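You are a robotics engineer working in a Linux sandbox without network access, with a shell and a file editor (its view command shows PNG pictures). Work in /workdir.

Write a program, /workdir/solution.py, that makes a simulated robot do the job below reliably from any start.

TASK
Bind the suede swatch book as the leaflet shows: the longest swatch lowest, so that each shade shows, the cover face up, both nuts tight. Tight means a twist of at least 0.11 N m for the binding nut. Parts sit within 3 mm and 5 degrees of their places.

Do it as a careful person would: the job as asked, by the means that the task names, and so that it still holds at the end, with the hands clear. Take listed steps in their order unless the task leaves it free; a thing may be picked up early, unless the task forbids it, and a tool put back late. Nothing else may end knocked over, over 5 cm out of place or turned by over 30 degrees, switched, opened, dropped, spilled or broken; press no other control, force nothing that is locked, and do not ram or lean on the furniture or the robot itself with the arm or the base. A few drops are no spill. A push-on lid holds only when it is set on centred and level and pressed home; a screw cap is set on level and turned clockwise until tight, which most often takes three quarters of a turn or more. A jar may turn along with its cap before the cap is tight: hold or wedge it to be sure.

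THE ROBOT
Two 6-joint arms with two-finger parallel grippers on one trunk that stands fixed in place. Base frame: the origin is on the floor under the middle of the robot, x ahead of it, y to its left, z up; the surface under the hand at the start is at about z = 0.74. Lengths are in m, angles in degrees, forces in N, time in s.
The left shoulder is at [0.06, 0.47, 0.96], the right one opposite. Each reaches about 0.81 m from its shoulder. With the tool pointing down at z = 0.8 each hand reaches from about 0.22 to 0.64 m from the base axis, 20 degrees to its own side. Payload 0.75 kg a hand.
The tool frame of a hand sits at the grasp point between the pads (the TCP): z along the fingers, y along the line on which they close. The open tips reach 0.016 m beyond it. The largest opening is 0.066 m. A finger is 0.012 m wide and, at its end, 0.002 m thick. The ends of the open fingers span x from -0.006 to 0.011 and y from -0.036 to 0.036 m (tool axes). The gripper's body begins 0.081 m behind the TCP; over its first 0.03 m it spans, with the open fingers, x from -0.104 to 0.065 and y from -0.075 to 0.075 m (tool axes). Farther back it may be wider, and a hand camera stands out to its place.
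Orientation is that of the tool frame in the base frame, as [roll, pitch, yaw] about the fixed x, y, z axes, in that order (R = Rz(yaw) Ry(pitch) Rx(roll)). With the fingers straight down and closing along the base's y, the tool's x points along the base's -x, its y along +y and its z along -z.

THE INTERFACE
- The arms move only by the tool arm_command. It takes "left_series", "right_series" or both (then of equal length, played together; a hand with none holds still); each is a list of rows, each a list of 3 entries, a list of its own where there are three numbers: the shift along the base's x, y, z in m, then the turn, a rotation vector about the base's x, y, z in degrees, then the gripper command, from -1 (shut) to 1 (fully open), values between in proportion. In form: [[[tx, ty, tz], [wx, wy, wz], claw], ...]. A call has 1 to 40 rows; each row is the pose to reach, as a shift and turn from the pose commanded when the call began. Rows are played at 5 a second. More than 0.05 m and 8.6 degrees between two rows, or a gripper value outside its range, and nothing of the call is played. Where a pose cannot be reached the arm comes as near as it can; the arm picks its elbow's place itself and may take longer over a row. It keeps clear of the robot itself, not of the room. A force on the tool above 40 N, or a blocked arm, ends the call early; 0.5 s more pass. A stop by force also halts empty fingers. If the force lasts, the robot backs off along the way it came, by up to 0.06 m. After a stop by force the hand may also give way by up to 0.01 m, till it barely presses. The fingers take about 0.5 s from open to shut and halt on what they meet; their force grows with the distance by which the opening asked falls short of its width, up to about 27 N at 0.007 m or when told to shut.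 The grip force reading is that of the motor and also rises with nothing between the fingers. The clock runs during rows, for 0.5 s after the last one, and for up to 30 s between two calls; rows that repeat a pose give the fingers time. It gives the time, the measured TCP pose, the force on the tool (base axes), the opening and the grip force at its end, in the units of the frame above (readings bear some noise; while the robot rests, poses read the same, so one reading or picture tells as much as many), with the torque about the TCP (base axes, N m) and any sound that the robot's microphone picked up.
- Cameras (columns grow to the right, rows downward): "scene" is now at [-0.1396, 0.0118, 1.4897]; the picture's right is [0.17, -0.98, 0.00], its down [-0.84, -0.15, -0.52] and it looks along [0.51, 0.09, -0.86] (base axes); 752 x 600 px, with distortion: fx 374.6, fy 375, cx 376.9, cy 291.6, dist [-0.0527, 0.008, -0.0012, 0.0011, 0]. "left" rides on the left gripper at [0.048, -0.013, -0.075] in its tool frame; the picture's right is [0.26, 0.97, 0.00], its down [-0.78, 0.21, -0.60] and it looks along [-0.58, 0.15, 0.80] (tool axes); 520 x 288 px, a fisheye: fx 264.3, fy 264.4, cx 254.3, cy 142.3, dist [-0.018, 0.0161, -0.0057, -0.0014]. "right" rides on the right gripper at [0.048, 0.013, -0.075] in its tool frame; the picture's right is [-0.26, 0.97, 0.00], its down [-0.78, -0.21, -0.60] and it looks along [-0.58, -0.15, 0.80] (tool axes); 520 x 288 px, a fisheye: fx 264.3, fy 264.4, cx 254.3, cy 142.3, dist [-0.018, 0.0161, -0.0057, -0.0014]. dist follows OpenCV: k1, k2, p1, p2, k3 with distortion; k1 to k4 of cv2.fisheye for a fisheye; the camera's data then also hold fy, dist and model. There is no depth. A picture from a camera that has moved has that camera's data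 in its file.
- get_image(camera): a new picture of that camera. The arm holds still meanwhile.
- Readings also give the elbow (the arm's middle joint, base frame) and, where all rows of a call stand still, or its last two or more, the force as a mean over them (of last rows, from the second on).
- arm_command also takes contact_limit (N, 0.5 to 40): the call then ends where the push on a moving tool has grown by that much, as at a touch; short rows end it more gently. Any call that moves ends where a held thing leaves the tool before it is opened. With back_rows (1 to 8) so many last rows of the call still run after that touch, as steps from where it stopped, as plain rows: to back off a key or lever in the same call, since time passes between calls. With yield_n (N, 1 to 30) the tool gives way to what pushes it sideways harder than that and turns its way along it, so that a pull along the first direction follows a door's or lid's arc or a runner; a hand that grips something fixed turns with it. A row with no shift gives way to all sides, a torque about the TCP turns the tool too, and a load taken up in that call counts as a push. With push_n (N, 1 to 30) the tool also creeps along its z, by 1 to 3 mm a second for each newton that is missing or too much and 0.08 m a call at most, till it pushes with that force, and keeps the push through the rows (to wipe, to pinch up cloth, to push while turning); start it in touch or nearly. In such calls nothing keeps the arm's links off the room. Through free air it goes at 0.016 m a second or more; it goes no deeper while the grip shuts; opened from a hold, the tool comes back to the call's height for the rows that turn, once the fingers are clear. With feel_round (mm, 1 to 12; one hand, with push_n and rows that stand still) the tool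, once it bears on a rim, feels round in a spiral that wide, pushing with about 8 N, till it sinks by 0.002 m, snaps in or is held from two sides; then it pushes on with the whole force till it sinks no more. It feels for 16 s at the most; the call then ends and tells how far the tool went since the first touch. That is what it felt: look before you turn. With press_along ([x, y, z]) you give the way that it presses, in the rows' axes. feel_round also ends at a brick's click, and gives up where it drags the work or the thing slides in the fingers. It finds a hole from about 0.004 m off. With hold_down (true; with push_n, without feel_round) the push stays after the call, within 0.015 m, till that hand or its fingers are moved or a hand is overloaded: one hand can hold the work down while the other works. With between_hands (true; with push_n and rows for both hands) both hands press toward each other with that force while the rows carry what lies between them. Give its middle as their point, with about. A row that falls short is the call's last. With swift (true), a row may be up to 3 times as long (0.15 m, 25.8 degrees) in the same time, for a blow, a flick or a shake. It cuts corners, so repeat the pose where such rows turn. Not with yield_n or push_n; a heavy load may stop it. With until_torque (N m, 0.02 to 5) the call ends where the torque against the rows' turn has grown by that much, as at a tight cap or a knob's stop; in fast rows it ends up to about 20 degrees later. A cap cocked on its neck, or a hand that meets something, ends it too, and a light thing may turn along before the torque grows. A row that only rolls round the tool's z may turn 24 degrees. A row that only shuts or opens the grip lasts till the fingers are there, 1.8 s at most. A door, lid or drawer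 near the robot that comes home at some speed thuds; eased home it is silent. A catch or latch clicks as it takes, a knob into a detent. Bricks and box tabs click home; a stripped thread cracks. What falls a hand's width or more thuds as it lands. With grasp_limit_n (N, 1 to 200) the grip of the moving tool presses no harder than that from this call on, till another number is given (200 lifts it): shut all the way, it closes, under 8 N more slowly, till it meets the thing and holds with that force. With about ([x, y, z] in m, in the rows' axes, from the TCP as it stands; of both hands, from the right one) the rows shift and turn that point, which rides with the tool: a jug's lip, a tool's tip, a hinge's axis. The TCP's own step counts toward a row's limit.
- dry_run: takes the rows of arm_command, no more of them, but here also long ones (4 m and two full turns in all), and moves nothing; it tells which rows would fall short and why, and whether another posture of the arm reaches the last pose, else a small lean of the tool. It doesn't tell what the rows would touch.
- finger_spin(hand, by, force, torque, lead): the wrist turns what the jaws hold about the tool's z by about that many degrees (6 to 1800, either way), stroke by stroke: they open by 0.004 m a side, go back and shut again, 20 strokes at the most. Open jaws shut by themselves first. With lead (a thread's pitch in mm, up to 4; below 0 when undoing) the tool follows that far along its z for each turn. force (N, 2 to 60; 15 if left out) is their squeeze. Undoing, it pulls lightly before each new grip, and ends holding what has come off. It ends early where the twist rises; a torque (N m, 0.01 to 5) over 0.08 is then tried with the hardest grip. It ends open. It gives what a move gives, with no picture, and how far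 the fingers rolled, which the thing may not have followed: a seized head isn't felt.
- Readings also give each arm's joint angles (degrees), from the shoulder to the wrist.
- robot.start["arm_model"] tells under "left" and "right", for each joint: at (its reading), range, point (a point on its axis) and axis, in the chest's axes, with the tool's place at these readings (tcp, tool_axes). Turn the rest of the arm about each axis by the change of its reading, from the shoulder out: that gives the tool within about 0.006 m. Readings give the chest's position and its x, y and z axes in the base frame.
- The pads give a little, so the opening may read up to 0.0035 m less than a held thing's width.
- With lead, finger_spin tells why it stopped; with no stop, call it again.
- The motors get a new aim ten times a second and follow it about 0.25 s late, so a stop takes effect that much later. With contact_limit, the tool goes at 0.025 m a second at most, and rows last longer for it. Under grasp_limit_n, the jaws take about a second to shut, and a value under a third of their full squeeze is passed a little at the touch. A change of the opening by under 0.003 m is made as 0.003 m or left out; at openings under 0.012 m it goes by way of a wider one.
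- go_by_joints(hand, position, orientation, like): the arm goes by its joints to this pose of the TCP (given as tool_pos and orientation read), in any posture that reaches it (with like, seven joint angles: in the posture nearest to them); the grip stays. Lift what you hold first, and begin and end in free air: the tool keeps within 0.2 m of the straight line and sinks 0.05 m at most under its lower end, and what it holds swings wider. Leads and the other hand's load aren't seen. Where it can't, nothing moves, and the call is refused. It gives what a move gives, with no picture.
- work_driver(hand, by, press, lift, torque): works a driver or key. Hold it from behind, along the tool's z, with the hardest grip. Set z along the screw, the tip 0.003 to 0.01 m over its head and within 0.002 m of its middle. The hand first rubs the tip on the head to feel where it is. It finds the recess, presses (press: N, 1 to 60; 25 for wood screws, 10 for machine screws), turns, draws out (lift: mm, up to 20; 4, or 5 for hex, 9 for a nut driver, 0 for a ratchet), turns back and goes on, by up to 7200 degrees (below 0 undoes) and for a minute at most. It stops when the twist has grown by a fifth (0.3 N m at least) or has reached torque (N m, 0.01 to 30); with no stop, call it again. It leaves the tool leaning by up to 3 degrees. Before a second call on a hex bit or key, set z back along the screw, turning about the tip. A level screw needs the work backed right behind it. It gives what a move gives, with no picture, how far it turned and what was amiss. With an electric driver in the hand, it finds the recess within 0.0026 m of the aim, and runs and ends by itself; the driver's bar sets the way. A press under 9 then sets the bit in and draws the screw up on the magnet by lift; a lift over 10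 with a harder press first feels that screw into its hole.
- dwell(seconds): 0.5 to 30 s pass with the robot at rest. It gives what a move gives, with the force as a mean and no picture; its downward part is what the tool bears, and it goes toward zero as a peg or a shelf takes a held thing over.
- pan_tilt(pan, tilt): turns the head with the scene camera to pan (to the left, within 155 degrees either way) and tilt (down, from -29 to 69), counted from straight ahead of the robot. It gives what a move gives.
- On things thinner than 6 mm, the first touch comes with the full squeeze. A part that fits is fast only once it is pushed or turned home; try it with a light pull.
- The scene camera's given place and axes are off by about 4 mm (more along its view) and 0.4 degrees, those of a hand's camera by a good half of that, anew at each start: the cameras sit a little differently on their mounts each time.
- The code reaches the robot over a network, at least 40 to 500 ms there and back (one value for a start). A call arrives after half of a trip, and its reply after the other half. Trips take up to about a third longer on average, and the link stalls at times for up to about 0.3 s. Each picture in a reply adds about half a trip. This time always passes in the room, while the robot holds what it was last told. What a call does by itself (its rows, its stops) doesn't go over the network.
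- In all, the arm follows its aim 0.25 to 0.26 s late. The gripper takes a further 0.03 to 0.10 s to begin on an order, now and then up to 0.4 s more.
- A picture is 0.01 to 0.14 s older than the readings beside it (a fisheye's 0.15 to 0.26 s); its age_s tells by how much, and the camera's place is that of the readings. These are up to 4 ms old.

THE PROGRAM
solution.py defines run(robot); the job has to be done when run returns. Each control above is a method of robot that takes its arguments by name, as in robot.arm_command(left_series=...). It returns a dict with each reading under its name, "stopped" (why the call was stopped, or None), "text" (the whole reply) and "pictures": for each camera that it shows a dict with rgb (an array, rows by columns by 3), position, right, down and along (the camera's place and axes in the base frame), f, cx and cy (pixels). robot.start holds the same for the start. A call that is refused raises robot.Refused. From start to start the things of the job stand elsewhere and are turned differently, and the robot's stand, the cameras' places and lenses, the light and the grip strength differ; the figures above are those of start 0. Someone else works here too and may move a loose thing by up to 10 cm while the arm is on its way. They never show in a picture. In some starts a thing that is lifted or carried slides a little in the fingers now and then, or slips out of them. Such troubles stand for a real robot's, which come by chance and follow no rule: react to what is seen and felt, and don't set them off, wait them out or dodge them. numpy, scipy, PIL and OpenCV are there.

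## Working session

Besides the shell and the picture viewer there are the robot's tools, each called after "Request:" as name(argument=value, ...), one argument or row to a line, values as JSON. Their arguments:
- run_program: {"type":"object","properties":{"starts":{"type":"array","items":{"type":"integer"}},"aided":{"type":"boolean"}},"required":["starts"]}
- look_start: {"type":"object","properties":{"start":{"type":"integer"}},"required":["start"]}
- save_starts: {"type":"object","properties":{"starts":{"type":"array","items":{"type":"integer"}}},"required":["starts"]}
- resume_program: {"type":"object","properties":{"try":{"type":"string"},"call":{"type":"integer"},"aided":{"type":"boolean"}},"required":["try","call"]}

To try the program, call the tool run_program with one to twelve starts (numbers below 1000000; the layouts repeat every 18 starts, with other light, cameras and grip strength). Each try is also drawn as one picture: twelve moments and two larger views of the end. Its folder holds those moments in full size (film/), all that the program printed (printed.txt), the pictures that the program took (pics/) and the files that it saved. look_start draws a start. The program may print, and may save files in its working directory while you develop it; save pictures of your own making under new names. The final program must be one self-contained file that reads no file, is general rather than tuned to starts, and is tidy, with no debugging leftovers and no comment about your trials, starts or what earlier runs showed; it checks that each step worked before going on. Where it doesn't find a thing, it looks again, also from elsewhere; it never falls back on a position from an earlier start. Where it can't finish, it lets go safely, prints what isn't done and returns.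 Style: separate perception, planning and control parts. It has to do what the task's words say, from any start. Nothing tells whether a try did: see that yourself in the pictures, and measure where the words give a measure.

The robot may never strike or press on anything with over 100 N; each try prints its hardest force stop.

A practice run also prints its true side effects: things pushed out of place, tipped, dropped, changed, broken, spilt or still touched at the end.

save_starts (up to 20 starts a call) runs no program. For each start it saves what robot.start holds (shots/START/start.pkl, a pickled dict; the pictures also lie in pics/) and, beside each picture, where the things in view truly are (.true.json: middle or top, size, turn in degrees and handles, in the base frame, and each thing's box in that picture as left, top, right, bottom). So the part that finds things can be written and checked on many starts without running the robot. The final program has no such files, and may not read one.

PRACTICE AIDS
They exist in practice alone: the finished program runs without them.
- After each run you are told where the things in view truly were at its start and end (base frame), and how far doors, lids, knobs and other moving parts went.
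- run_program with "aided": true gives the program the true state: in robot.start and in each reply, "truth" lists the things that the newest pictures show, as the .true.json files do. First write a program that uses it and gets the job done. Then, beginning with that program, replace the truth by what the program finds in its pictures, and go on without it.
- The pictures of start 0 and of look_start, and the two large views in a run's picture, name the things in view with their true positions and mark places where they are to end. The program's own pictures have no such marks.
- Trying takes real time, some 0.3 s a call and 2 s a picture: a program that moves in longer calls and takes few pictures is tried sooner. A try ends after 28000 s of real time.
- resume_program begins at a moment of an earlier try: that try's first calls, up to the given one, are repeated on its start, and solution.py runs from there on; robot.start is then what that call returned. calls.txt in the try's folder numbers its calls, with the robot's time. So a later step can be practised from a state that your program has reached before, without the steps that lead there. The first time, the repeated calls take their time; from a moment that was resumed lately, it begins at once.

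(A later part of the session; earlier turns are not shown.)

```bash
cd /workdir; cat src/p_job.py; for f in hook.py mk.sh mkr.sh x7.py x8.py x9.py x10.py x11.py t28.py lib.py fv.py; do echo "#### $f"; cat dev/$f; done
```

```text
# ======================================================================================
# The job
# ======================================================================================

class Job:
    def __init__(self, robot):
        self.hands = Hands(robot)
        self.bench, self.arms = self.hands.bench, self.hands.arms

    def take_stock(self):
        """Finds the book and everything that is still to go into it."""
        bench = self.bench
        held = [arm.held[0] for arm in self.arms if arm.held]
        wanted = [part for part in PILE[PILE.index(bench.top) + 1:] if part not in held]
        book, loose, nuts = None, {}, []
        for survey in self.hands.surveys():
            bench.leaflet = survey.leaflet
            book = survey.book(bench.top) if book is None else book
            nuts = max(nuts, survey.nuts(), key=len)
            for part in wanted:
                frame = loose[part] if part in loose else survey.flat(part, part.rest + part.thick)
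                if frame is not None:
                    loose[part] = frame
            if book is not None and len(loose) == len(wanted) and len(nuts) >= 2:
                break
        bench.book, bench.loose, bench.nuts = needed(book, 'the back board is not to be seen'), loose, nuts
        for part, frame in loose.items():
            bench.stands.setdefault(part, stand_under(part, frame))

    def prepare(self):
        bench, hands = self.bench, self.hands
        self.take_stock()
        for arm in self.arms[::-1]:
            hands.calibrate(arm)
        arm, tool = best_viewpoint(bench, self.arms, bench.book @ shift(0.025))
        hands.travel(arm, tool)
        book = needed(find_book(arm.look(), BOARD, bench.book, 0.03), 'the back board is not where it was')
        hands.head_error = shift(*((book - bench.book) @ [BOARD.middle, 0, 0, 1])[:2])
        bench.shift(hands.head_error)
        bench.book = book

    def place_board(self):
        move = better_place_for_board(self.bench, self.arms)
        if move:
            arm, grasp, goal = move
            self.hands.take_flat(arm, BOARD, self.bench.book @ shift(z=BOARD.thick), grasp)
            self.hands.lay_down(arm, goal)

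    def bind(self, part):
        bench, hands = self.bench, self.hands
        frame = needed(bench.loose.get(part), 'the %s is not to be seen' % part.name)
        cost, arm, grasp, frame = best_binding(bench, self.arms, part, frame)
        move = best_staging(bench, self.arms, part, frame) if cost > 15 else None
        if move:
            hands.take_flat(move[0], part, frame, move[1])
            hands.lay_down(move[0], move[2])
            cost, arm, grasp, frame = best_binding(bench, self.arms, part, move[2])
        if cost > HOPELESS:
            raise Setback('the %s is out of reach' % part.name)
        hands.take_flat(arm, part, frame, grasp)
        return hands.put_on_posts(arm)
#### hook.py

import pickle,time as _time,traceback
LOG=[]; NV=[0]
np.set_printoptions(precision=1,suppress=True,linewidth=220,floatmode='fixed')
def show(F): return np.array([*(F[:3,3]*1000),*np.degrees(turn_of(F[:3,:3]@about(2,-yaw_of(F))))[:2],np.degrees(yaw_of(F))])
def sg(g): return np.array([*(g[:3]*1000),*np.degrees(g[3:])])
TRACE=[]
def tr(*a): TRACE.append(' '.join(str(x) for x in a))
_look=Arm.look
def look(self,*a,**k):
    v=_look(self,*a,**k); v.n=NV[0]; NV[0]+=1
    LOG.append(('view',self.side,{x:y for x,y in v.__dict__.items() if x!='smooth'},self.tool,self.width,self.reply['time']))
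    if not v.fixed: tr('  view',v.n,'not fixed')
    return v
Arm.look=look
def save(): pickle.dump(LOG,open('log.pkl','wb')); open('trace.txt','w').write('\n'.join(TRACE)+'\n')
LASTFIT=[None]
_sup=supported
def supported(fit,*d): LASTFIT[0]=fit; return _sup(fit,*d)
def _wrapfind(name):
    f=globals()[name]
    def g(view,*a):
        r=f(view,*a); guess=[x for x in a if isinstance(x,np.ndarray)][0]; fit=LASTFIT[0]
        view=view[-1] if isinstance(view,list) else view; LOG.append(('find',name,view.n,[getattr(x,'name',x) for x in a],r))
        tr('  %s v%d %s'%(name,view.n,getattr(a[0],'name','')),'NONE' if r is None else show(inverse(guess)@r),' '.join('%.2f'%fit.support(k) for k in range(6)))
        return r
    globals()[name]=g
for _n in ('find_flat','find_held','find_book','find_nut','find_nut_on_post'): _wrapfind(_n)
_glide=Arm.glide
def glide(self,target,point,*a,**k):
    _glide(self,target,point,*a,**k); tr('    glide z%.1f'%((target[2,3]-MAT_Z)*1000),show(inverse(target)@self.tool@point),'F',self.force)
Arm.glide=glide
def _wrapm(cls,name):
    f=getattr(cls,name)
    def g(self,*a,**k):
        arm=[x for x in a if isinstance(x,Arm)]
        tr(name,*[getattr(x,'name',None) or x.side for x in a if isinstance(x,(Arm,Flat))],*(['t=%.0f'%arm[0].reply['time'],'stretch %.3f'%arm[0].kin.stretch(arm[0].joints)] if arm else []))
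        try: r=f(self,*a,**k)
        except Exception as e: tr(' !',name,repr(e)); raise
        if r is not None: tr(' ->',name,r)
        return r
    setattr(cls,name,g)
for _n in ('take_flat','lay_down','_enter_posts','put_on_posts','calibrate','take_nut','set_nut_on'): _wrapm(Hands,_n)
def dump(job,path):
    r=job.hands.robot; job.hands.robot=None; keep=[a.reply for a in job.arms]
    st={'arms':[{k:(v.__dict__ if k in('calibration','lattice') else v) for k,v in a.__dict__.items() if k not in('robot','kin','reply','held','last_view')} for a in job.arms]}
    job.hands.robot=r
    for a,d in zip(job.arms,st['arms']): d['held']=a.held and ((PILE+[NUT]).index(a.held[0]),a.held[1])
    for a in st['arms']: a['calibration']={k:v for k,v in a['calibration'].items() if k!='kinematics'}
    b=job.bench; st.update(kin=[a.kin.__dict__ for a in job.arms],book=b.book,leaflet=b.leaflet,top=PILE.index(b.top),loose={PILE.index(p):f for p,f in b.loose.items()},nuts=b.nuts,bare=b.bare_posts,
        stands={PILE.index(p):[x.__dict__ for x in s] for p,s in b.stands.items()},head=job.hands.head_error,working=job.hands.working and job.hands.working.side)
    pickle.dump(st,open(path,'wb'))
def restore(robot,st):
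    def mk(cls,d): o=cls.__new__(cls); o.__dict__.update(d); return o
    lat=mk(Lattice,st['arms'][0]['lattice']); arms=[]
    for d,k in zip(st['arms'],st['kin']):
        kin=mk(Kinematics,k); a=mk(Arm,d); a.robot,a.kin,a.lattice,a.held=robot,kin,lat,None; a.calibration=mk(Calibration,dict(d['calibration'],kinematics=kin)); a.reply={'time':0}; a.held=d.get('held') and ((PILE+[NUT])[d['held'][0]],d['held'][1]); arms.append(a)
    b=Bench(); b.bare_posts=st.get('bare',[0,1]); b.book,b.leaflet,b.top,b.nuts=st['book'],st['leaflet'],PILE[st['top']],st['nuts']; b.loose={PILE[i]:f for i,f in st['loose'].items()}; b.stands={PILE[i]:[mk(Block,x) for x in s] for i,s in st['stands'].items()}
    h=mk(Hands,dict(robot=robot,bench=b,arms=arms,head_error=st['head'],working={'left':arms[0],'right':arms[1],None:None}[st['working']]))
    return mk(Job,dict(hands=h,bench=b,arms=arms))
#### mk.sh
#!/bin/sh
cd /workdir; cat src/[a-y]_*.py dev/hook.py $1 > solution.py
#### mkr.sh
#!/bin/sh
# mkr.sh STATE.pkl xN.py
cd /workdir; (cat src/[a-y]_*.py dev/hook.py; echo "import base64; STATE=pickle.loads(base64.b64decode('$(base64 -w0 $1)'))"; cat $2) > solution.py
#### x7.py
def run(robot):
    try:
        job=Job(robot); job.prepare(); print('head error',job.hands.head_error[:2,3]*1000); job.place_board()
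        for p in PILE[1:]:
            print(p.name,'%.1f'%(job.bind(p)*1000),end='; ')
        job.hands.park(); dump(job,'state.pkl')
    except Exception: print(traceback.format_exc()[-600:])
    finally: save()
#### x8.py
def tru(robot):
    T=robot.get_image(camera='left')['truth']; return [(t['centre'],t['yaw'],t['tilt']) for t in T if ('nut' in t['name'] and t['centre'][2]>.76) or 'plate'==t['name'][-5:]]
def run(robot):
    job=restore(robot,STATE); H,B=job.hands,job.bench; L,R=job.arms; a=L
    try:
        a._read(robot.start)
        N=min(B.nuts,key=lambda n:n[1,3]); c,G=best_nut_grasp(B,a,N,[0]); H.take_nut(a,N,G); H.set_nut_on(a,0)
        v=a.look(); print(show(inverse(H._post_tip(0))@a.tool@a.held[1]),show(a.held[1]),tru(robot))
        dump(job,'state.pkl')
    except Exception: print(traceback.format_exc()[-900:])
    finally: save()
#### x9.py
def tru(robot):
    T=robot.get_image(camera='left')['truth']; return [(t['centre'][2],t['yaw']) for t in T if ('nut' in t['name'] and t['centre'][2]>.76) or 'plate'==t['name'][-5:]]
def run(robot):
    job=restore(robot,STATE); H,B=job.hands,job.bench; L,R=job.arms; a=L
    N=a.N; P=pose(np.diag([1.,-1,-1]),(0,0,.0195))
    def st(tag): print(tag,((a.tool@P)[:3,3]-N[:3,3])*1000,'r%.0f tw %.2f'%(np.degrees(a.joints[5]),a.twist),'F%.0f T%.2f'%(a.force[2],a.torque[2]),[k+':'+str(v) for k,v in a.reply.items() if 'sound' in k] or '',end='')
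    try:
        a._read(robot.start); R._read(robot.start); a.held=None
        a.relax(); a.jaws(.032); a.roll(np.radians(-100),20); print('nut hand yaw',np.degrees(yaw_of(a.tool)))
        B.book=flat_pose(*N[:2,3],MAT_Z,np.radians(-97))@shift(.023)
        T=B.book@hand_pose(.121,0,.0145,np.pi,np.radians(30)); R.jaws(0,25)
        R.sweep(best_way(B,R,raised(T)@shift(z=-.03))); R.line(shift(z=.02)@T,.006); R.look()
        print(sg(H.lower(R,T@shift(*TIP),shift(*TIP),(.01,.004,0)))); R.bear_down(14); print('holder',sg(gap(T,R.tool)),R.force)
        a._read(R.reply)
        for k in range(3): a.glide(N@pose(about(2,yaw_of(a.tool@P))),P,learn=False)
        a.relax(); a.jaws(0,25); a.bear_down(4); st('press'); print(); TW=[]
        while a.aim[5]>-2.6:
            a.roll(np.radians(-15),8); TW.append((round(float(a.twist),2),float(a.torque[2])))
            if a.twist>.12: break
        print(TW); st('seat'); print(tru(robot)); R._read(a.reply); print('holder',sg(gap(T,R.tool)),R.force); dump(job,'state.pkl')
    except Exception: print(traceback.format_exc()[-900:])
    finally: save()
#### x10.py
def run(robot):
    job=restore(robot,STATE); H,B=job.hands,job.bench; L,R=job.arms; a=L; D=[]
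    try:
        a._read(robot.start)
        for yaw in (200,20):
            H.travel(a,hand_pose(.39,.12,.84,np.radians(yaw))); print(np.degrees(a.joints))
            for j in (4,3,1,2,0):
                for sgn,n in ((1,16),(-1,16)):
                    for k in range(n):
                        aim=a.aim.copy(); aim[j]+=np.radians(sgn*(.15 if j in(3,4) else .2)); a._play([aim]*2); D.append((yaw,j,aim,a.joints,a.force,a.torque))
    except Exception: print(traceback.format_exc()[-900:])
    finally: pickle.dump(D,open('d.pkl','wb'))
#### x11.py
def tru(robot):
    T=robot.get_image(camera='left')['truth']; d={t['name'][-3:]:t['yaw'] for t in T if ('nut' in t['name'] and t['centre'][2]>.76) or 'plate'==t['name'][-5:]}; return (d['nut']-d['ate'])%360,d['ate']
def run(robot):
    job=restore(robot,STATE); H,B=job.hands,job.bench; L,R=job.arms; a=L
    N=a.N; P=pose(np.diag([1.,-1,-1]),(.0045,0,.0178))
    def st(tag): print(tag,(inverse(a.tool)@N)[:3,3]*1000,'r%.0f tw %.2f'%(np.degrees(a.joints[5]),a.twist),'F%.0f T%.2f w%.1f g%.0f'%(a.force[2],a.torque[2],a.width*1000,a.reply['left_finger_force']),tru(robot),[k+':'+str(v) for k,v in a.reply.items() if 'sound' in k] or '')
    def spin(angle,step):
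        n=int(np.ceil(abs(angle)/step)); aims=[]; aim=a.aim.copy(); spot=(a.kin.forward(aim)@P)[:3,3]
        for i in range(n):
            aim=aim+[0,0,0,0,0,np.radians(angle)/n]; p=(a.kin.forward(aim)@P)[:3,3]
            aim[[1,3,4]]+=np.linalg.solve(a.kin.jacobian(aim,p)[:3,[1,3,4]],spot-p); aims.append(aim)
        a._play(aims+aims[-1:])
    try:
        a._read(robot.start); a.roll(np.radians(-100),8)
        a.relax(); a.jaws(.032); a.roll(np.radians(60)-a.aim[5],20); N=find_nut(a.look(),N,.003)
        for k in range(4):
            g=N@pose(about(2,yaw_of(a.tool@P))); a.glide(g,P,learn=False)
            if np.abs(gap(g,a.tool@P)[:3]).max()<.0008: break
        a.relax(); a.jaws(0,200); st('grip'); spin(-60,6); st('t')
        for k in range(20): spin(-5,2.5); st('t')
    except Exception: print(traceback.format_exc()[-300:])
    finally: save()
#### t28.py
from lib import *
import time
class FA:
    def __init__(s,S,side):
        s.side=side; s.kin=Kinematics(S['arm_model'][side],np.array(S['chest position'])); s.calibration=Calibration(s.kin,np.eye(4)); s.held=None; s.width=.06
def setup(n):
    S=pickle.load(open(f'/workdir/shots/{n}/start.pkl','rb')); TT=json.load(open(f'/workdir/shots/{n}/pics/000_scene.true.json'))['things']; T={t['name']:t for t in TT}
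    arms=[FA(S,s) for s in ('left','right')]; b=Bench(); b.book=shift(z=-.005)@tframe(T['back board'],BOARD)
    t=T.get('swatch book leaflet',{'centre':[.672,.102],'yaw':-88}); b.leaflet=flat_pose(*t['centre'][:2],.74,np.radians(t['yaw']+90))@shift(-.068)
    b.loose={p:tframe(T[p.name],p) for p in PILE[1:]}; b.stands={p:stand_under(p,f) for p,f in b.loose.items()}
    b.nuts=[shift(*t['centre'][:2],.74) for t in TT if t['name']=='binding nut']
    return b,arms
def desc(g):
    tip=apply(g,TIP); return '%d/%s%d%s'%(round(tip[0]*1000),'h' if g[0,0]<0 else 't',round(np.degrees(np.arcsin(g[2,0]))),'c' if abs(g[2,1])>.01 else '')
def report(b,arms):
    out=[]; loose=dict(b.loose)
    for p in PILE[1:]:
        c,a,g,f=best_binding(b,arms,p,b.loose[p]); out.append('%s%.0f:%s'%(a.side[0].upper(),c,desc(g)) if a else '---'); del b.loose[p]; b.top=p
    b.loose=loose; b.top=BOARD
    return ' '.join('%-13s'%o for o in out)+' nuts %s'%np.array([min(upright_cost(a,apply(b.book,[x,0,.046])) for a in arms) for x in HOLE_X])
if __name__=='__main__':
  for n in range(18):
    b,arms=setup(n); t0=time.time(); print('%2d'%n,report(b,arms),'%.1fs'%(time.time()-t0)); t0=time.time()
    m=better_place_for_board(b,arms)
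    if m: old=show(b.book)[[0,1,5]]; b.book=m[2]@shift(z=-.005); print(' >',report(b,arms),old.round(),show(b.book)[[0,1,5]].round(),m[0].side,'%.1fs'%(time.time()-t0))
#### lib.py
import glob,pickle,sys,json
for f in sorted(glob.glob('/workdir/src/[a-y]_*.py')): exec(compile(open(f).read(),f,'exec'))
np.set_printoptions(precision=2,suppress=True,linewidth=220,sign=' ',floatmode='fixed')
rp=lambda r,s: pose(Rotation.from_euler('xyz',r[s+'_orientation'],degrees=True).as_matrix(),r[s+'_tool_pos'])
def mkview(d):
    v=View.__new__(View); v.__dict__.update(d); v.smooth=cv2.GaussianBlur(v.rgb.astype(np.float32),(0,0),0.6); return v
def views(path):
    return [(mkview(e[2]),)+tuple(e[3:])+(e[1],) for e in pickle.load(open(path,'rb')) if e[0]=='view']
def sheet(ims,cols,path='/tmp/a.png',labels=None):
    ims=[np.ascontiguousarray(i[:,:,::-1]) for i in ims]
    for k,i in enumerate(ims): cv2.putText(i,str(labels[k] if labels is not None else k),(4,14),0,0.5,(0,255,255),1)
    ims+=[ims[0]*0]*(-len(ims)%cols)
    cv2.imwrite(path,np.vstack([np.hstack(ims[i:i+cols]) for i in range(0,len(ims),cols)]))
def ortho(v,frame,half,res=0.0001):
    "resample the picture on the xy plane of frame"
    xs=np.arange(-half[0],half[0],res); ys=np.arange(half[1],-half[1],-res)
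    X,Y=np.meshgrid(xs,ys); px=v.pixels(apply(frame,np.stack([X,Y,0*X],-1).reshape(-1,3))).reshape(X.shape+(2,)).astype(np.float32)
    return cv2.remap(v.rgb,px,None,cv2.INTER_CUBIC)
def crop(v,u,vv,h=30,z=7):
    return cv2.resize(cv2.getRectSubPix(v.rgb,(2*h,2*h),(float(u),float(vv))),None,fx=z,fy=z,interpolation=cv2.INTER_CUBIC)
def draw(v,outline,frame,z=2,im=None,col=(0,255,255),box=None):
    box=box or (0,0,v.rgb.shape[1],v.rgb.shape[0])
    if im is None: im=cv2.resize(v.rgb[box[1]:box[3],box[0]:box[2]],None,fx=z,fy=z,interpolation=cv2.INTER_CUBIC)
    for q in v.pixels(apply(frame,outline(apply(inverse(frame),v.pose[:3,3]))[:,:3])): cv2.circle(im,(int((q[0]-box[0]+.5)*z),int((q[1]-box[1]+.5)*z)),0 if z<3 else 1,col,-1)
    return im
def show(F): return np.array([*(F[:3,3]*1000),*np.degrees(turn_of(F[:3,:3]@about(2,-yaw_of(F))))[:2],np.degrees(yaw_of(F))])
def tframe(t,part):
    yaw=np.radians(t['yaw']); return flat_pose(*t['centre'][:2],part.rest+part.thick,yaw)@shift(-(part.head+part.tail)/2)
def plot(panels,w=1400,h=110,path='/tmp/a.png'):
    "panels: list of (label,[series...]); all series of a panel share a scale"
    out=[]
    for label,ss in panels:
        im=np.full((h,w,3),255,np.uint8); lo=min(np.nanmin(s) for s in ss); hi=max(np.nanmax(s) for s in ss)+1e-9
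        for s,c in zip(ss,((0,0,0),(0,0,255),(255,0,0),(0,150,0))):
            p=np.stack([np.linspace(5,w-5,len(s)),h-5-(np.asarray(s)-lo)/(hi-lo)*(h-10)],1).astype(np.int32); cv2.polylines(im,[p],False,c,1,cv2.LINE_AA)
        cv2.putText(im,'%s [%.2f %.2f]'%(label,lo,hi),(4,12),0,0.45,(0,90,0),1); im[-1]=160; out.append(im)
    cv2.imwrite(path,np.vstack(out))
#### fv.py
from lib import *
# fv.py rundir cols z idx... : views with what was found in them
d=sorted(glob.glob('/workdir/runs/%s*/log.pkl'%sys.argv[1]))[-1]; L=pickle.load(open(d,'rb')); V={e[2]['n']:mkview(e[2]) for e in L if e[0]=='view'}
P={p.name:p for p in PILE}; ims=[]; z=float(sys.argv[3]); idx=[int(x) for x in sys.argv[4:]]
for i in idx:
    im=cv2.resize(V[i].rgb,None,fx=z,fy=z,interpolation=cv2.INTER_CUBIC)
    for e in L:
        if e[0]=='find' and e[2]==i:
            g=[x for x in e[3] if isinstance(x,np.ndarray)][0]; F=g if e[4] is None else e[4]
            if 'nut' in e[1]: o=nut_outline
            elif e[1]=='find_book': o=book_outline(P[e[3][0]],(0,1)); F=F@shift(z=top_of(P[e[3][0]]))
            else: o=P[e[3][0]].outline
            draw(V[i],o,F,z=z,im=im,col=(255,0,255) if e[4] is None else (0,255,255))
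    ims.append(im)
sheet(ims,int(sys.argv[2]),labels=idx)
```

View /workdir/start0/pics/000_scene.png

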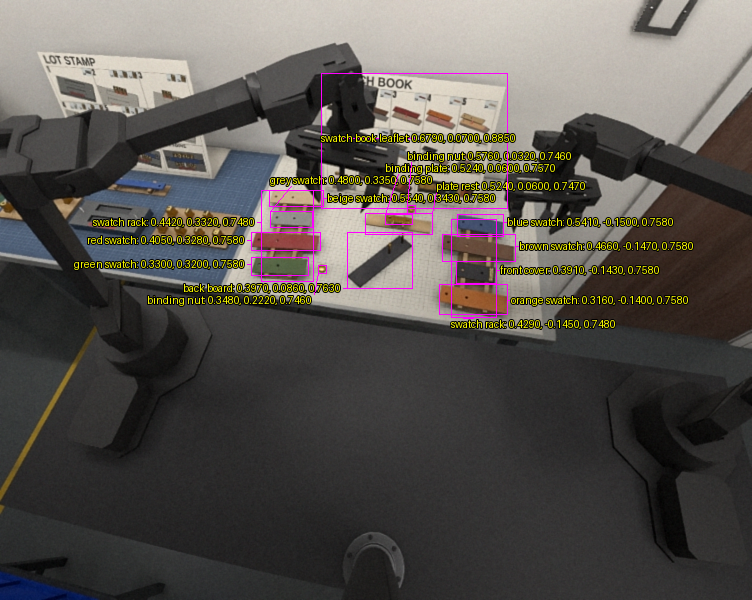

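```bash
cd /workdir/dev; ls ../runs | tail -20; python t28.py; cat ../runs/035*/printed.txt | head -40
```

```text
019_start25
019_start26
020_start14
020_start3
021_start14
021_start3
022_start3
023_start3
024_start3
025_start3
026_start3
027_start3
028_start3
029_start3
030_start3
031_start3
032_start3
033_start3
034_start3
035_start3
 0 ---           L1:-8/h20     ---           L1:-16/h20    L1:-20/h20    ---           L1:4/h20      ---           L2:0/h20      nuts [ 4.77  0.83] 0.2s
 > R2:4/h25      L0:-4/h20     L1:-4/t25     L0:24/t20     L0:16/h20     R1:20/h25     L0:8/t20      R2:16/h25     L2:0/t20      nuts [ 0.01  0.03] [ 440.00   55.00  144.00] [ 390.00   88.00 -135.00] left 2.2s
 1 R3:-16/t10    L1:-4/h30     R1:-12/t20    L1:20/h25     L1:16/h30     R10:8/t10     L1:12/h30     R1:0/t25      L5:0/h30      nuts [ 5.28  3.47] 0.3s
 > R1:8/t10      L0:0/t25      R0:32/t20     L0:24/t25     L1:20/t30     R2:12/h20     L0:8/t25      R0:4/t20      L4:0/t30      nuts [ 0.04  0.43] [ 433.00   11.00   76.00] [294.00  -8.00   0.00] right 1.9s
 2 L3:-20/t25    L0:-4/h20     L1:-4/t20     L1:-20/h20    L0:16/h20     R4:28/h30     L0:4/h20      L1:4/t30      L0:0/h20      nuts [ 0.00  0.00] 0.4s
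 3 R3:4/h30      L1:-4/h10     L2:-8/t20     L0:20/t10     L1:-16/h10    R7:16/h30     L0:4/t10      R2:16/h30     L2:0/t20      nuts [ 0.00  0.02] 0.4s
 4 L5:-12/t25    L1:36/t25     L1:24/t20     L0:24/t20     L1:24/t25     ---           L0:16/t20     R2:0/t25      L3:0/t20      nuts [ 0.00  0.00] 0.4s
 > R2:4/h25      L0:-4/h20     L0:-4/t20     L0:24/t20     L0:16/h25     R1:16/h25     L0:4/h20      L1:0/t30      L2:0/t20      nuts [ 0.00  0.00] [ 331.00  100.00  100.00] [ 342.00  112.00 -135.00] left 2.2s
 5 R12:60/h30    L1:-4/h20     L5:-20/h-10   L0:-16/h20    L1:-20/h25    R12:64/h30    L0:4/h20      ---           L2:0/h20      nuts [ 0.00  0.00] 0.2s
 > R1:4/h25      L0:0/t20      L1:-4/t25     L0:24/t20     L0:20/t25     R1:16/h25     L0:8/t20      R1:16/h20     L2:0/t20      nuts [ 0.00  0.00] [326.00 126.00 -57.00] [ 366.00   76.00 -135.00] left 2.4s
 6 R8:48/h30     L1:0/t25      L2:-16/t30    L1:24/t20     L1:16/h10     R9:64/t-10    L0:8/t20      ---           L5:0/t30      nuts [ 0.36  0.51] 0.3s
 > R1:8/h10      L1:0/t25      R0:-4/t10     L0:-12/t20    L1:20/t30     R1:8/h20      L0:8/t25      R0:4/t20      L5:0/t30      nuts [ 0.00  0.04] [ 438.00  101.00 -128.00] [306.00 -32.00 -15.00] left 2.1s
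 7 ---           L1:0/h10      L5:-24/h-10   L1:-12/h10    L1:-20/h20    ---           L0:4/h10      ---           L1:0/h20      nuts [ 0.00  0.00] 0.1s
 > R1:4/h25      L0:0/t25      L1:-4/t25     L0:24/t20     L0:20/t30     R1:16/h25     L0:8/t20      R1:12/h25     L1:0/t20      nuts [ 0.01  0.05] [384.00 153.00 -50.00] [ 378.00   76.00 -135.00] left 2.4s
 8 R3:36/h30     L0:-4/h25     R3:28/h30     L0:20/h20     L0:16/h25     R4:24/h30     L0:4/h25      R3:16/h30     L1:0/h20      nuts [ 1.07  0.41] 0.3s
 > R1:4/h30      L0:-4/h20     R2:24/h30     L0:-16/h20    L0:16/h10     R2:20/h30     L0:4/h20      R1:12/h30     L1:0/h20      nuts [ 0.00  0.00] [ 431.00   83.00 -159.00] [294.00 100.00 -75.00] left 2.1s
 9 ---           L0:-4/h20     L2:-8/t30     L1:-16/h20    L0:-20/h25    ---           L0:4/h20      ---           L1:0/h20      nuts [ 0.06  0.00] 0.3s
 > R2:4/h25      L0:0/t25      L1:-4/t20     L0:24/t20     L0:16/h20     R1:16/h25     L0:8/t20      R3:16/h20     L1:0/t20      nuts [ 0.01  0.03] [366.00 220.00 -88.00] [ 390.00   88.00 -135.00] left 2.3s
10 L3:-16/t25    L0:-4/h20     L1:-4/t10     L0:-16/h20    L0:16/h20     ---           L0:4/h20      L2:0/t30      L0:0/h20      nuts [ 0.00  0.00] 0.4s
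 > L2:-16/t30    L0:-4/h20     L0:-4/t20     L0:24/t20     L0:16/h20     R3:20/h30     L0:4/h20      L1:0/t25      L0:0/t20      nuts [ 0.00  0.00] [394.00 176.00 -86.00] [ 390.00  124.00 -135.00] left 2.1s
11 L2:-16/t30    L0:-4/h20     L1:-4/t20     L0:24/t20     L0:16/h20     ---           L0:4/h20      L1:0/t30      L0:0/t20      nuts [ 0.00  0.00] 0.4s
 > L2:-12/t30    L0:-4/h20     L0:-4/t20     L0:24/t20     L0:16/h20     R3:20/h25     L0:4/h20      L2:0/t30      L0:0/t20      nuts [ 0.00  0.00] [ 343.00  109.00   55.00] [ 378.00  112.00 -135.00] left 2.2s
12 ---           L0:-4/h20     L4:32/t25     L0:20/h20     L0:16/h25     ---           L0:4/h20      R7:0/t30      L1:0/h10      nuts [ 0.53  0.01] 0.3s
 > R1:4/h25      L0:0/t20      L1:-4/t25     L0:24/t20     L0:20/t25     R2:16/h25     L0:8/t20      R1:12/h25     L1:0/t10      nuts [ 0.01  0.05] [ 429.00  106.00   83.00] [ 378.00   76.00 -135.00] left 2.7s
13 L2:-12/t25    L0:-4/h20     L1:-4/t10     L1:20/t10     L0:-20/h20    ---           L0:4/h20      L1:0/t30      L5:0/h10c     nuts [ 0.00  0.00] 0.4s
14 ---           L2:32/t0      L5:-4/t10     L1:20/t0      L2:16/t0      ---           L1:16/t0      ---           L4:0/t-10c    nuts [ 0.92  0.00] 0.1s
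 > R2:4/h25      L0:-4/h20     L1:-4/t25     L0:24/t20     L0:16/h20     R2:24/h25     L0:8/t25      R1:16/h25     L1:0/t20      nuts [ 0.01  0.03] [ 401.00   79.00  132.00] [ 390.00   88.00 -135.00] left 2.2s
15 ---           L0:-4/h20     L1:-4/t10     L0:-16/h20    L0:16/h20     ---           L0:4/h20      L5:-8/t30     L4:0/t10c     nuts [ 0.00  0.00] 0.2s
 > R3:36/h25     L0:-4/h20     L0:-4/t20     L0:24/t20     L0:16/h20     R2:20/h30     L0:4/h20      R4:16/h30     L4:0/t10c     nuts [ 0.00  0.00] [328.00 109.00  -2.00] [ 378.00  124.00 -135.00] left 2.3s
16 L1:8/t30      L0:0/t20      L1:-4/t10     L0:24/t20     L0:20/t25     ---           L0:8/t20      L0:0/t20      L0:0/t20      nuts [ 0.00  0.01] 0.5s
17 ---           L0:-4/h20     R3:-4/t25     L0:20/h20     L0:16/h25     ---           L0:4/h20      R3:0/t25      L3:0/h10c     nuts [ 1.36  0.37] 0.3s
 > R2:4/h25      L0:0/t25      L1:-4/t20     L0:24/t20     L1:20/t30     R1:16/h25     L0:8/t20      R2:16/h25     L3:0/t10c     nuts [ 0.09  0.15] [ 418.00   68.00   75.00] [ 390.00   76.00 -135.00] left 2.3s
grip [ 5.2 -0.2 17.6] r61 tw -0.05 F2 T-0.04 w18.6 g33 (191.0, -98.0) 
t [ 3.8  0.5 17.7] r2 tw 0.04 F-1 T0.12 w18.6 g33 (131.0, -97.0) 
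t [ 3.8  0.6 17.7] r-3 tw 0.07 F-0 T0.14 w18.6 g33 (126.0, -97.0) 
t [ 4.1  0.5 17.6] r-8 tw 0.02 F-0 T0.08 w18.6 g33 (121.0, -97.0) 
t [ 4.1  0.6 17.9] r-13 tw 0.06 F-1 T0.10 w18.6 g33 (116.0, -97.0) 
t [ 4.3  0.5 17.9] r-18 tw 0.03 F-0 T0.16 w18.6 g33 (112.0, -98.0) 
t [ 4.4  0.5 17.8] r-23 tw 0.07 F-1 T0.19 w18.6 g33 (107.0, -98.0) 
t [ 4.4  0.6 17.6] r-28 tw 0.13 F-0 T0.23 w18.6 g33 (103.0, -98.0) 
t [ 4.6  0.4 17.6] r-33 tw 0.18 F0 T0.26 w18.6 g33 (98.0, -98.0) 
t [ 4.7 -0.3 17.6] r-38 tw 0.16 F-2 T0.32 w18.6 g33 (93.0, -98.0) 
t [ 4.6 -0.7 17.6] r-42 tw 0.22 F0 T0.34 w18.6 g33 (89.0, -98.0) 
t [ 4.1 -1.1 17.5] r-48 tw 0.20 F-1 T0.26 w18.9 g33 (89.0, -98.0) 
t [ 3.9 -1.2 17.5] r-53 tw 0.15 F0 T0.28 w18.9 g33 (90.0, -99.0) 
t [ 3.4 -1.2 17.7] r-58 tw 0.11 F-1 T0.21 w18.6 g33 (90.0, -99.0) 
t [ 2.9 -1.2 17.7] r-63 tw 0.13 F-1 T0.18 w18.3 g33 (90.0, -99.0) 
t [ 2.7 -0.9 17.6] r-68 tw 0.03 F-2 T0.10 w18.0 g33 (89.0, -98.0) 
t [ 2.6 -0.6 17.6] r-73 tw 0.07 F-2 T0.26 w17.7 g33 (89.0, -98.0) 
t [ 2.5 -0.7 17.6] r-77 tw 0.21 F-2 T0.37 w17.7 g33 (88.0, -99.0) 
t [ 2.3 -0.6 17.7] r-83 tw 0.20 F-1 T0.42 w17.7 g33 (84.0, -99.0) 
t [ 2.2 -0.6 17.9] r-88 tw 0.15 F-2 T0.44 w18.0 g33 (81.0, -99.0) 
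t [ 2.1 -0.4 17.9] r-92 tw 0.20 F-2 T0.44 w18.3 g33 (81.0, -99.0) 
t [ 2.1 -0.3 18.0] r-98 tw 0.13 F-3 T0.41 w18.6 g33 (81.0, -99.0) 
```

```bash
cd /workdir/runs; grep -l finger_spin */calls.txt; ls 030_start3; cat 030_start3/printed.txt | head -60; tail -30 030_start3/calls.txt; cat 032_start3/printed.txt | head -30
```

```text
015_start3/calls.txt
016_start3/calls.txt
calls.txt
film
film.png
log.pkl
pics
printed.txt
solution.py
state.pkl
trace.txt
n0 k1 t629 N [-1.1  0.8 -3.0] [True, True] [-0.8  1.1 -0.7] tilt 0.5 tw -0.058 Fz 3.7 Tz 0.02
   turn [-1.7  3.6 -1.7] tilt 1.0 tw 0.100 Fz 4.6 Tz 0.15
     [([0.386, 0.102, 0.775], -95.0), ([0.388, 0.125, 0.788], 95.0)]
n1 k0 t651 N [-0.5  2.7 -3.9] [True, True] [-1.1  0.8 -1.2] tilt 1.0 tw -0.069 Fz 4.4 Tz 0.02
   turn [-3.3  1.9 -2.4] tilt 1.2 tw -0.000 Fz 3.5 Tz 0.05
     [([0.384, 0.103, 0.775], -95.0), ([0.386, 0.126, 0.787], 142.0)]
n2 k0 t674 N [-2.6  3.7 -4.7] [True, True] [ 0.1 -0.4 -0.7] tilt 1.1 tw -0.059 Fz 5.4 Tz 0.01
   turn [-1.3  0.9 -1.9] tilt 1.3 tw 0.053 Fz 5.3 Tz 0.13
     [([0.383, 0.103, 0.775], -96.0), ([0.386, 0.126, 0.786], -171.0)]
n3 k1 t696 N [-3.0  4.2 -5.6] [True, True] [ 0.1 -0.1  1.0] tilt 0.3 tw -0.077 Fz 4.2 Tz 0.08
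   turn [-0.2  0.4 -0.0] tilt 0.3 tw -0.041 Fz 2.3 Tz 0.08
     [([0.383, 0.103, 0.776], -96.0), ([0.386, 0.126, 0.785], -122.0)]
n4 k0 t718 N [-3.1  4.5 -6.4] [True, True] [-0.3 -0.0 -1.1] tilt 0.5 tw -0.055 Fz 5.5 Tz 0.02
   turn [-1.8  1.6 -2.0] tilt 0.6 tw -0.000 Fz 3.2 Tz 0.07
     [([0.382, 0.104, 0.776], -97.0), ([0.385, 0.127, 0.784], -71.0)]
end N [-3.9  5.5 -7.4] [-1.3  0.9 -0.2] tilt 1.0 tw -0.056 Fz -0.5 Tz 0.02
397 693.5 s arm_command
398 695.0 s arm_command
399 696.4 s arm_command
400 700.9 s arm_command
401 701.0 s get_image
402 702.2 s arm_command
403 703.5 s arm_command
404 704.9 s arm_command
405 707.3 s arm_command
406 707.5 s get_image
407 710.3 s arm_command
408 710.4 s get_image
409 712.7 s arm_command
410 714.2 s arm_command
411 715.2 s arm_command
412 716.9 s arm_command
413 718.4 s arm_command
414 722.8 s arm_command
415 723.0 s get_image
416 724.1 s arm_command
417 725.4 s arm_command
418 727.1 s arm_command
419 729.3 s arm_command
420 729.5 s get_image
421 732.3 s arm_command
422 732.5 s get_image
423 735.1 s arm_command
424 736.6 s arm_command
425 737.7 s arm_command
426 739.1 s arm_command
nut hand yaw -173.9477692934282
[ 0.1 -0.1 -1.7 -0.1  0.1 -0.4]
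holder [ 0.2  4.4  0.9  1.5  1.5 -3.0] [1.5 2.1 8.4]
press [ 1.0 -0.2 -0.1] r55 tw -0.06 F4 T-0.01 
[(0.05, 0.09), (-0.01, 0.1), (0.07, 0.08), (0.04, 0.12), (0.02, 0.09), (0.04, 0.11), (0.13, 0.15)]
seat [-0.8 -2.0 -0.2] r-49 tw 0.13 F4 T0.15 [(0.776, -97.0), (0.784, -167.0)]
holder [ 0.5  4.8  1.1  1.6  1.5 -3.0] [ 1.3  0.6 10.9]
```

```bash
cd /workdir/runs; sed -n '/^def tru/,$p' 030_start3/solution.py; echo; sed -n '/^def run/,$p' 016_start3/solution.py; cat 016_start3/printed.txt | head -40;  cat 015_start3/printed.txt | head -30
```

```text
def tru(robot):
    T=robot.get_image(camera='left')['truth']; return [(t['centre'],t['yaw']) for t in T if ('nut' in t['name'] and t['centre'][2]>.76) or 'plate'==t['name'][-5:]]
def run(robot):
    job=restore(robot,STATE); H,B=job.hands,job.bench; L,R=job.arms; a=L
    tip=shift(*H._post_tip(0)[:3,3]); N=shift(*(a.tool@a.held[1])[:3,3]); P=pose(np.diag([1.,-1,-1]),(0,0,.0195))
    def st(tag): print(tag,((a.tool@P)[:3,3]-N[:3,3])*1000,'tilt %.1f tw %.3f'%(np.degrees(tilt_of(a.tool)),a.twist),'Fz %.1f Tz %.2f'%(a.force[2],a.torque[2]))
    def goal(): return N@pose(about(2,yaw_of(a.tool@P)))
    try:
        a._read(robot.start); a.held=None
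        for n in range(10):
            a.relax(); a.jaws(.032); a.line(shift(z=.008)@goal()@inverse(P),.003); V=[]
            for r in (STROKE/2-np.pi,STROKE/2): a.roll(r-a.aim[5],20); V.append(a.look())
            N=find_nut_on_post(V,N); a.glide(shift(z=.003)@goal(),P)
            for k in range(4):
                a.glide(goal(),P,learn=False)
                if np.abs(gap(goal(),a.tool@P)[:3]).max()<.0012: break
            a.relax(); a.jaws(0,25)
            if N[2,3]-tip[2,3]<-.0072: break
            a.bear_down(7); st('n%d k%d t%.0f N %s %s'%(n,k,a.reply['time'],(N[:3,3]-tip[:3,3])*1000,[v.fixed for v in V]))
            a.roll(-STROKE,18); st('   turn'); print('    ',tru(robot)); N=shift(z=-.00086)@N
        st('end N %s'%((N[:3,3]-tip[:3,3])*1000)); a.N=N; dump(job,'state.pkl')
    except Exception: print(traceback.format_exc()[-900:])
    finally: save()

def run(robot):
    lat=Lattice(); L,R=Arm(robot,'left',lat),Arm(robot,'right',lat); T=truth(robot)
    try:
        R.swing(hand(.25,-.4,1.05,180)); a=L
        vs=[]
        for P in (hand(.36,.17,.88,180),hand(.40,.16,.86,-90,25),hand(.40,.18,.86,90,-10),hand(.36,.15,.86,180,-15),hand(.38,.09,.84,-90,30)):
            a.swing(P); vs.append(a.look())
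            if len(vs)==3: print(a.measure_mount(vs),a.calibration.mean[6:9]*1000)
        g=likeliest(vs[-1],board_outline,shift(z=-.005)@tframe(T['back board'][0],BOARD),steps_within(.012,.012,0,.09))
        book=Fit(vs[-1:],board_outline,g,LEVEL).frame; book=flat_pose(*book[:2,3],MAT_Z,yaw_of(book)); print('book',show(book))
        N=shift(.29,.12,MAT_Z); G=hand(0,0,.0183,180); XY=(.01,.01,1e-4,1e-4,1e-4,1e-4)
        a.swing(shift(z=.05)@N@G); a.jaws(.04); a.line(shift(z=.025)@N@G); v=a.look()
        N=Fit([v],nut_outline,likeliest(v,nut_outline,N,steps_within(.012,.012)),XY).frame; print(show(N))
        a.line(N@G,step=.0015); a.settle(N@G); v=a.look(); f=Fit([v],nut_outline,N,XY); N=f.frame; print(show(N),f.support(0),f.support(1),f.support(1),sg(gap(N@G,a.tool)))
        a.jaws(0,15); held=inverse(a.tool)@N
        def inhand():
            nonlocal held
            v=a.look(); f=Fit([v],nut_outline,a.tool@held,(.003,.003,.0003,.01,.01,1e-4)); held=inverse(a.tool)@f.frame
            print('held',held[:3,3]*1000,'rel post',(f.frame[:3,3]-post)*1000,f.support(0),f.support(1),a.width,a.force)
        post=apply(book,[HOLE_X[0],0,POST_TOP-MAT_Z])
        inhand(); a.line(shift(z=.07)@a.tool); inhand()
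        over=lambda h: shift(*post)@shift(z=h)@pose(G[:3,:3])@shift(*-held[:3,3])
        def rel(): return (apply(a.tool,held[:3,3])-post)*1000
        fix=np.zeros(3)
        for k in range(8):
            a.line(shift(*fix)@over(.022)); a.line(shift(*fix)@over(.003),step=.0015); r0=rel()
            if np.hypot(*r0[:2])>.9: fix[:2]-=.0005*r0[:2]; print('again',r0); continue
            a.line(shift(*fix)@over(-.005),step=.0015); r1=rel(); a.line(shift(*fix)@over(-.010),step=.0015); print(r0,r1,rel(),a.force)
            if rel()[2]<-1.5: break
        inhand()
        for i in range(3):
            r=robot.finger_spin(hand='left',by=180,force=12,torque=.15,lead=1.0); print(r['text'][r['text'].find('head pan'):][:900]); a._read(r); inhand(); print(np.degrees(a.joints),r['time'])
    finally: save()
True [ 0.61 -0.48  0.24]
book [383.90 102.66 740.00   0.00   0.00 -89.51]
[ 292.26  119.89  740.00    0.00    0.00    0.00]
[292.30 119.96 739.99   0.00  -0.00  -0.00] 0.7218550838258225 0.682899986281635 0.682899986281635 [-1.36  1.72 -0.68  0.42  0.22  0.11]
held [  1.05   0.16  19.36] rel post [-91.01  -7.21 -45.92] 0.7522509886678524 0.7119745112116777 0.018 [ 2.90 -5.10  0.40]
held [  1.08   0.15  19.31] rel post [-90.13  -7.33  23.33] 0.9383348830457142 0.8156312630599435 0.018 [ 0.10  0.40 -4.30]
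again [ 1.01 -1.07  3.16]
again [-1.78  1.18  1.21]
again [ 1.17 -0.72  3.76]
again [ 0.18 -1.69  3.55]
again [-0.99  0.05  2.36]
[ 0.66  0.22  3.46] [ 2.32 -1.15 -2.55] [ 2.56 -1.31 -3.47] [  0.20   0.80  10.10]
held [  1.01   0.27  18.99] rel post [ 2.57 -1.49 -3.23] 0.8649812370524327 0.7163617713068878 0.018 [  0.20   0.80  10.10]
head pan, tilt: [16.5, 62.7]
fingers rolled: 180.0
strokes: 2
held [  1.07   0.58  18.95] rel post [ -1.06   0.81 -10.39] 0.18171443808209828 0.1356744673091563 0.0291 [-0.30 -1.60  1.10]
[  47.46   35.88   89.53   -0.82   54.08 -130.29] 92.2
head pan, tilt: [16.5, 62.7]
fingers rolled: 2.0
strokes: 2
stopped: the grip shut on nothing
held [  1.09   0.69  18.95] rel post [ -3.95  -0.32 -35.78] 0.3406231693665063 0.07323437149540762 0.0117 [-1.60  1.90  3.40]
[  49.60   39.75   88.12   -5.77   53.56 -174.83] 159.0
head pan, tilt: [16.5, 62.7]
fingers rolled: 2.0
strokes: 2
stopped: the grip shut on nothing
held [-1.70  1.49 18.92] rel post [ -7.94  -1.76 -42.34] 0.3491400092332877 0.13737537525287954 0.0351 [ 1.70 -2.00  5.10]
[  51.76   41.39   86.78  -10.33   54.56 -174.96] 230.1
True [ 0.59 -0.48  0.24]
book [383.93 102.67 740.00   0.00   0.00 -89.55]
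[292.62 120.25 739.99   0.00  -0.00   0.00]
[ 292.76  119.99  739.99    0.00    0.00    0.00] 0.17766348790290132 0.5124914834709504 0.6392427155423279 [-1.10  1.70 -1.37  0.40  0.17  0.22]
held [  0.20   0.76  23.22] rel post [-90.18  -6.47 -49.24] 0.724219374283722 0.6959586236782362 0.018 [ 3.30 -3.90  0.40]
held [-0.28  0.93 24.16] rel post [-89.20  -5.47  18.94] 0.9230193195396726 0.8789249536099218 0.018 [-1.00  0.10 -4.50]
held [-0.10  0.84 23.93] rel post [-0.03  0.44 20.85] 0.9318225417040292 0.7737452299509382 0.018 [-5.60  4.70  0.40]
held [-0.22  0.88 24.11] rel post [-0.71  0.28  3.43] 0.9269208076380726 0.801932209672615 0.018 [-1.40  0.70  1.20]
held [-0.30  0.90 24.21] rel post [-0.68  1.25 -3.99] 0.9386333310710852 0.7655052573210865 0.018 [-1.60  1.30  1.60]
held [-0.24  0.95 23.99] rel post [ 0.43 -0.73 -4.36] 0.9045338302015814 0.7813553592764522 0.018 [-2.50  4.10  9.40]
held [-0.88  1.98 23.93] rel post [ 0.26  0.92 -4.25] 0.206577944034093 0.1544416090755055 0.0351 [-1.60  2.70  0.30]
head pan, tilt: [16.5, 62.7]
fingers rolled: 0.0
strokes: 0
stopped: the jaws are shut, and hold nothing the jaws are shut, and hold nothing
held [  0.20   0.36  24.03] rel post [-0.70 -1.92 -2.41] nan 0.1597586452293459 0.0 [-0.40 -0.30  1.70]
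head pan, tilt: [16.5, 62.7]
fingers rolled: 0.0
strokes: 0
stopped: the jaws are shut, and hold nothing the jaws are shut, and hold nothing
held [  0.25   0.29  24.05] rel post [-0.75 -1.98 -2.55] nan 0.17088262083813968 0.0 [-0.50  0.30  1.30]
```

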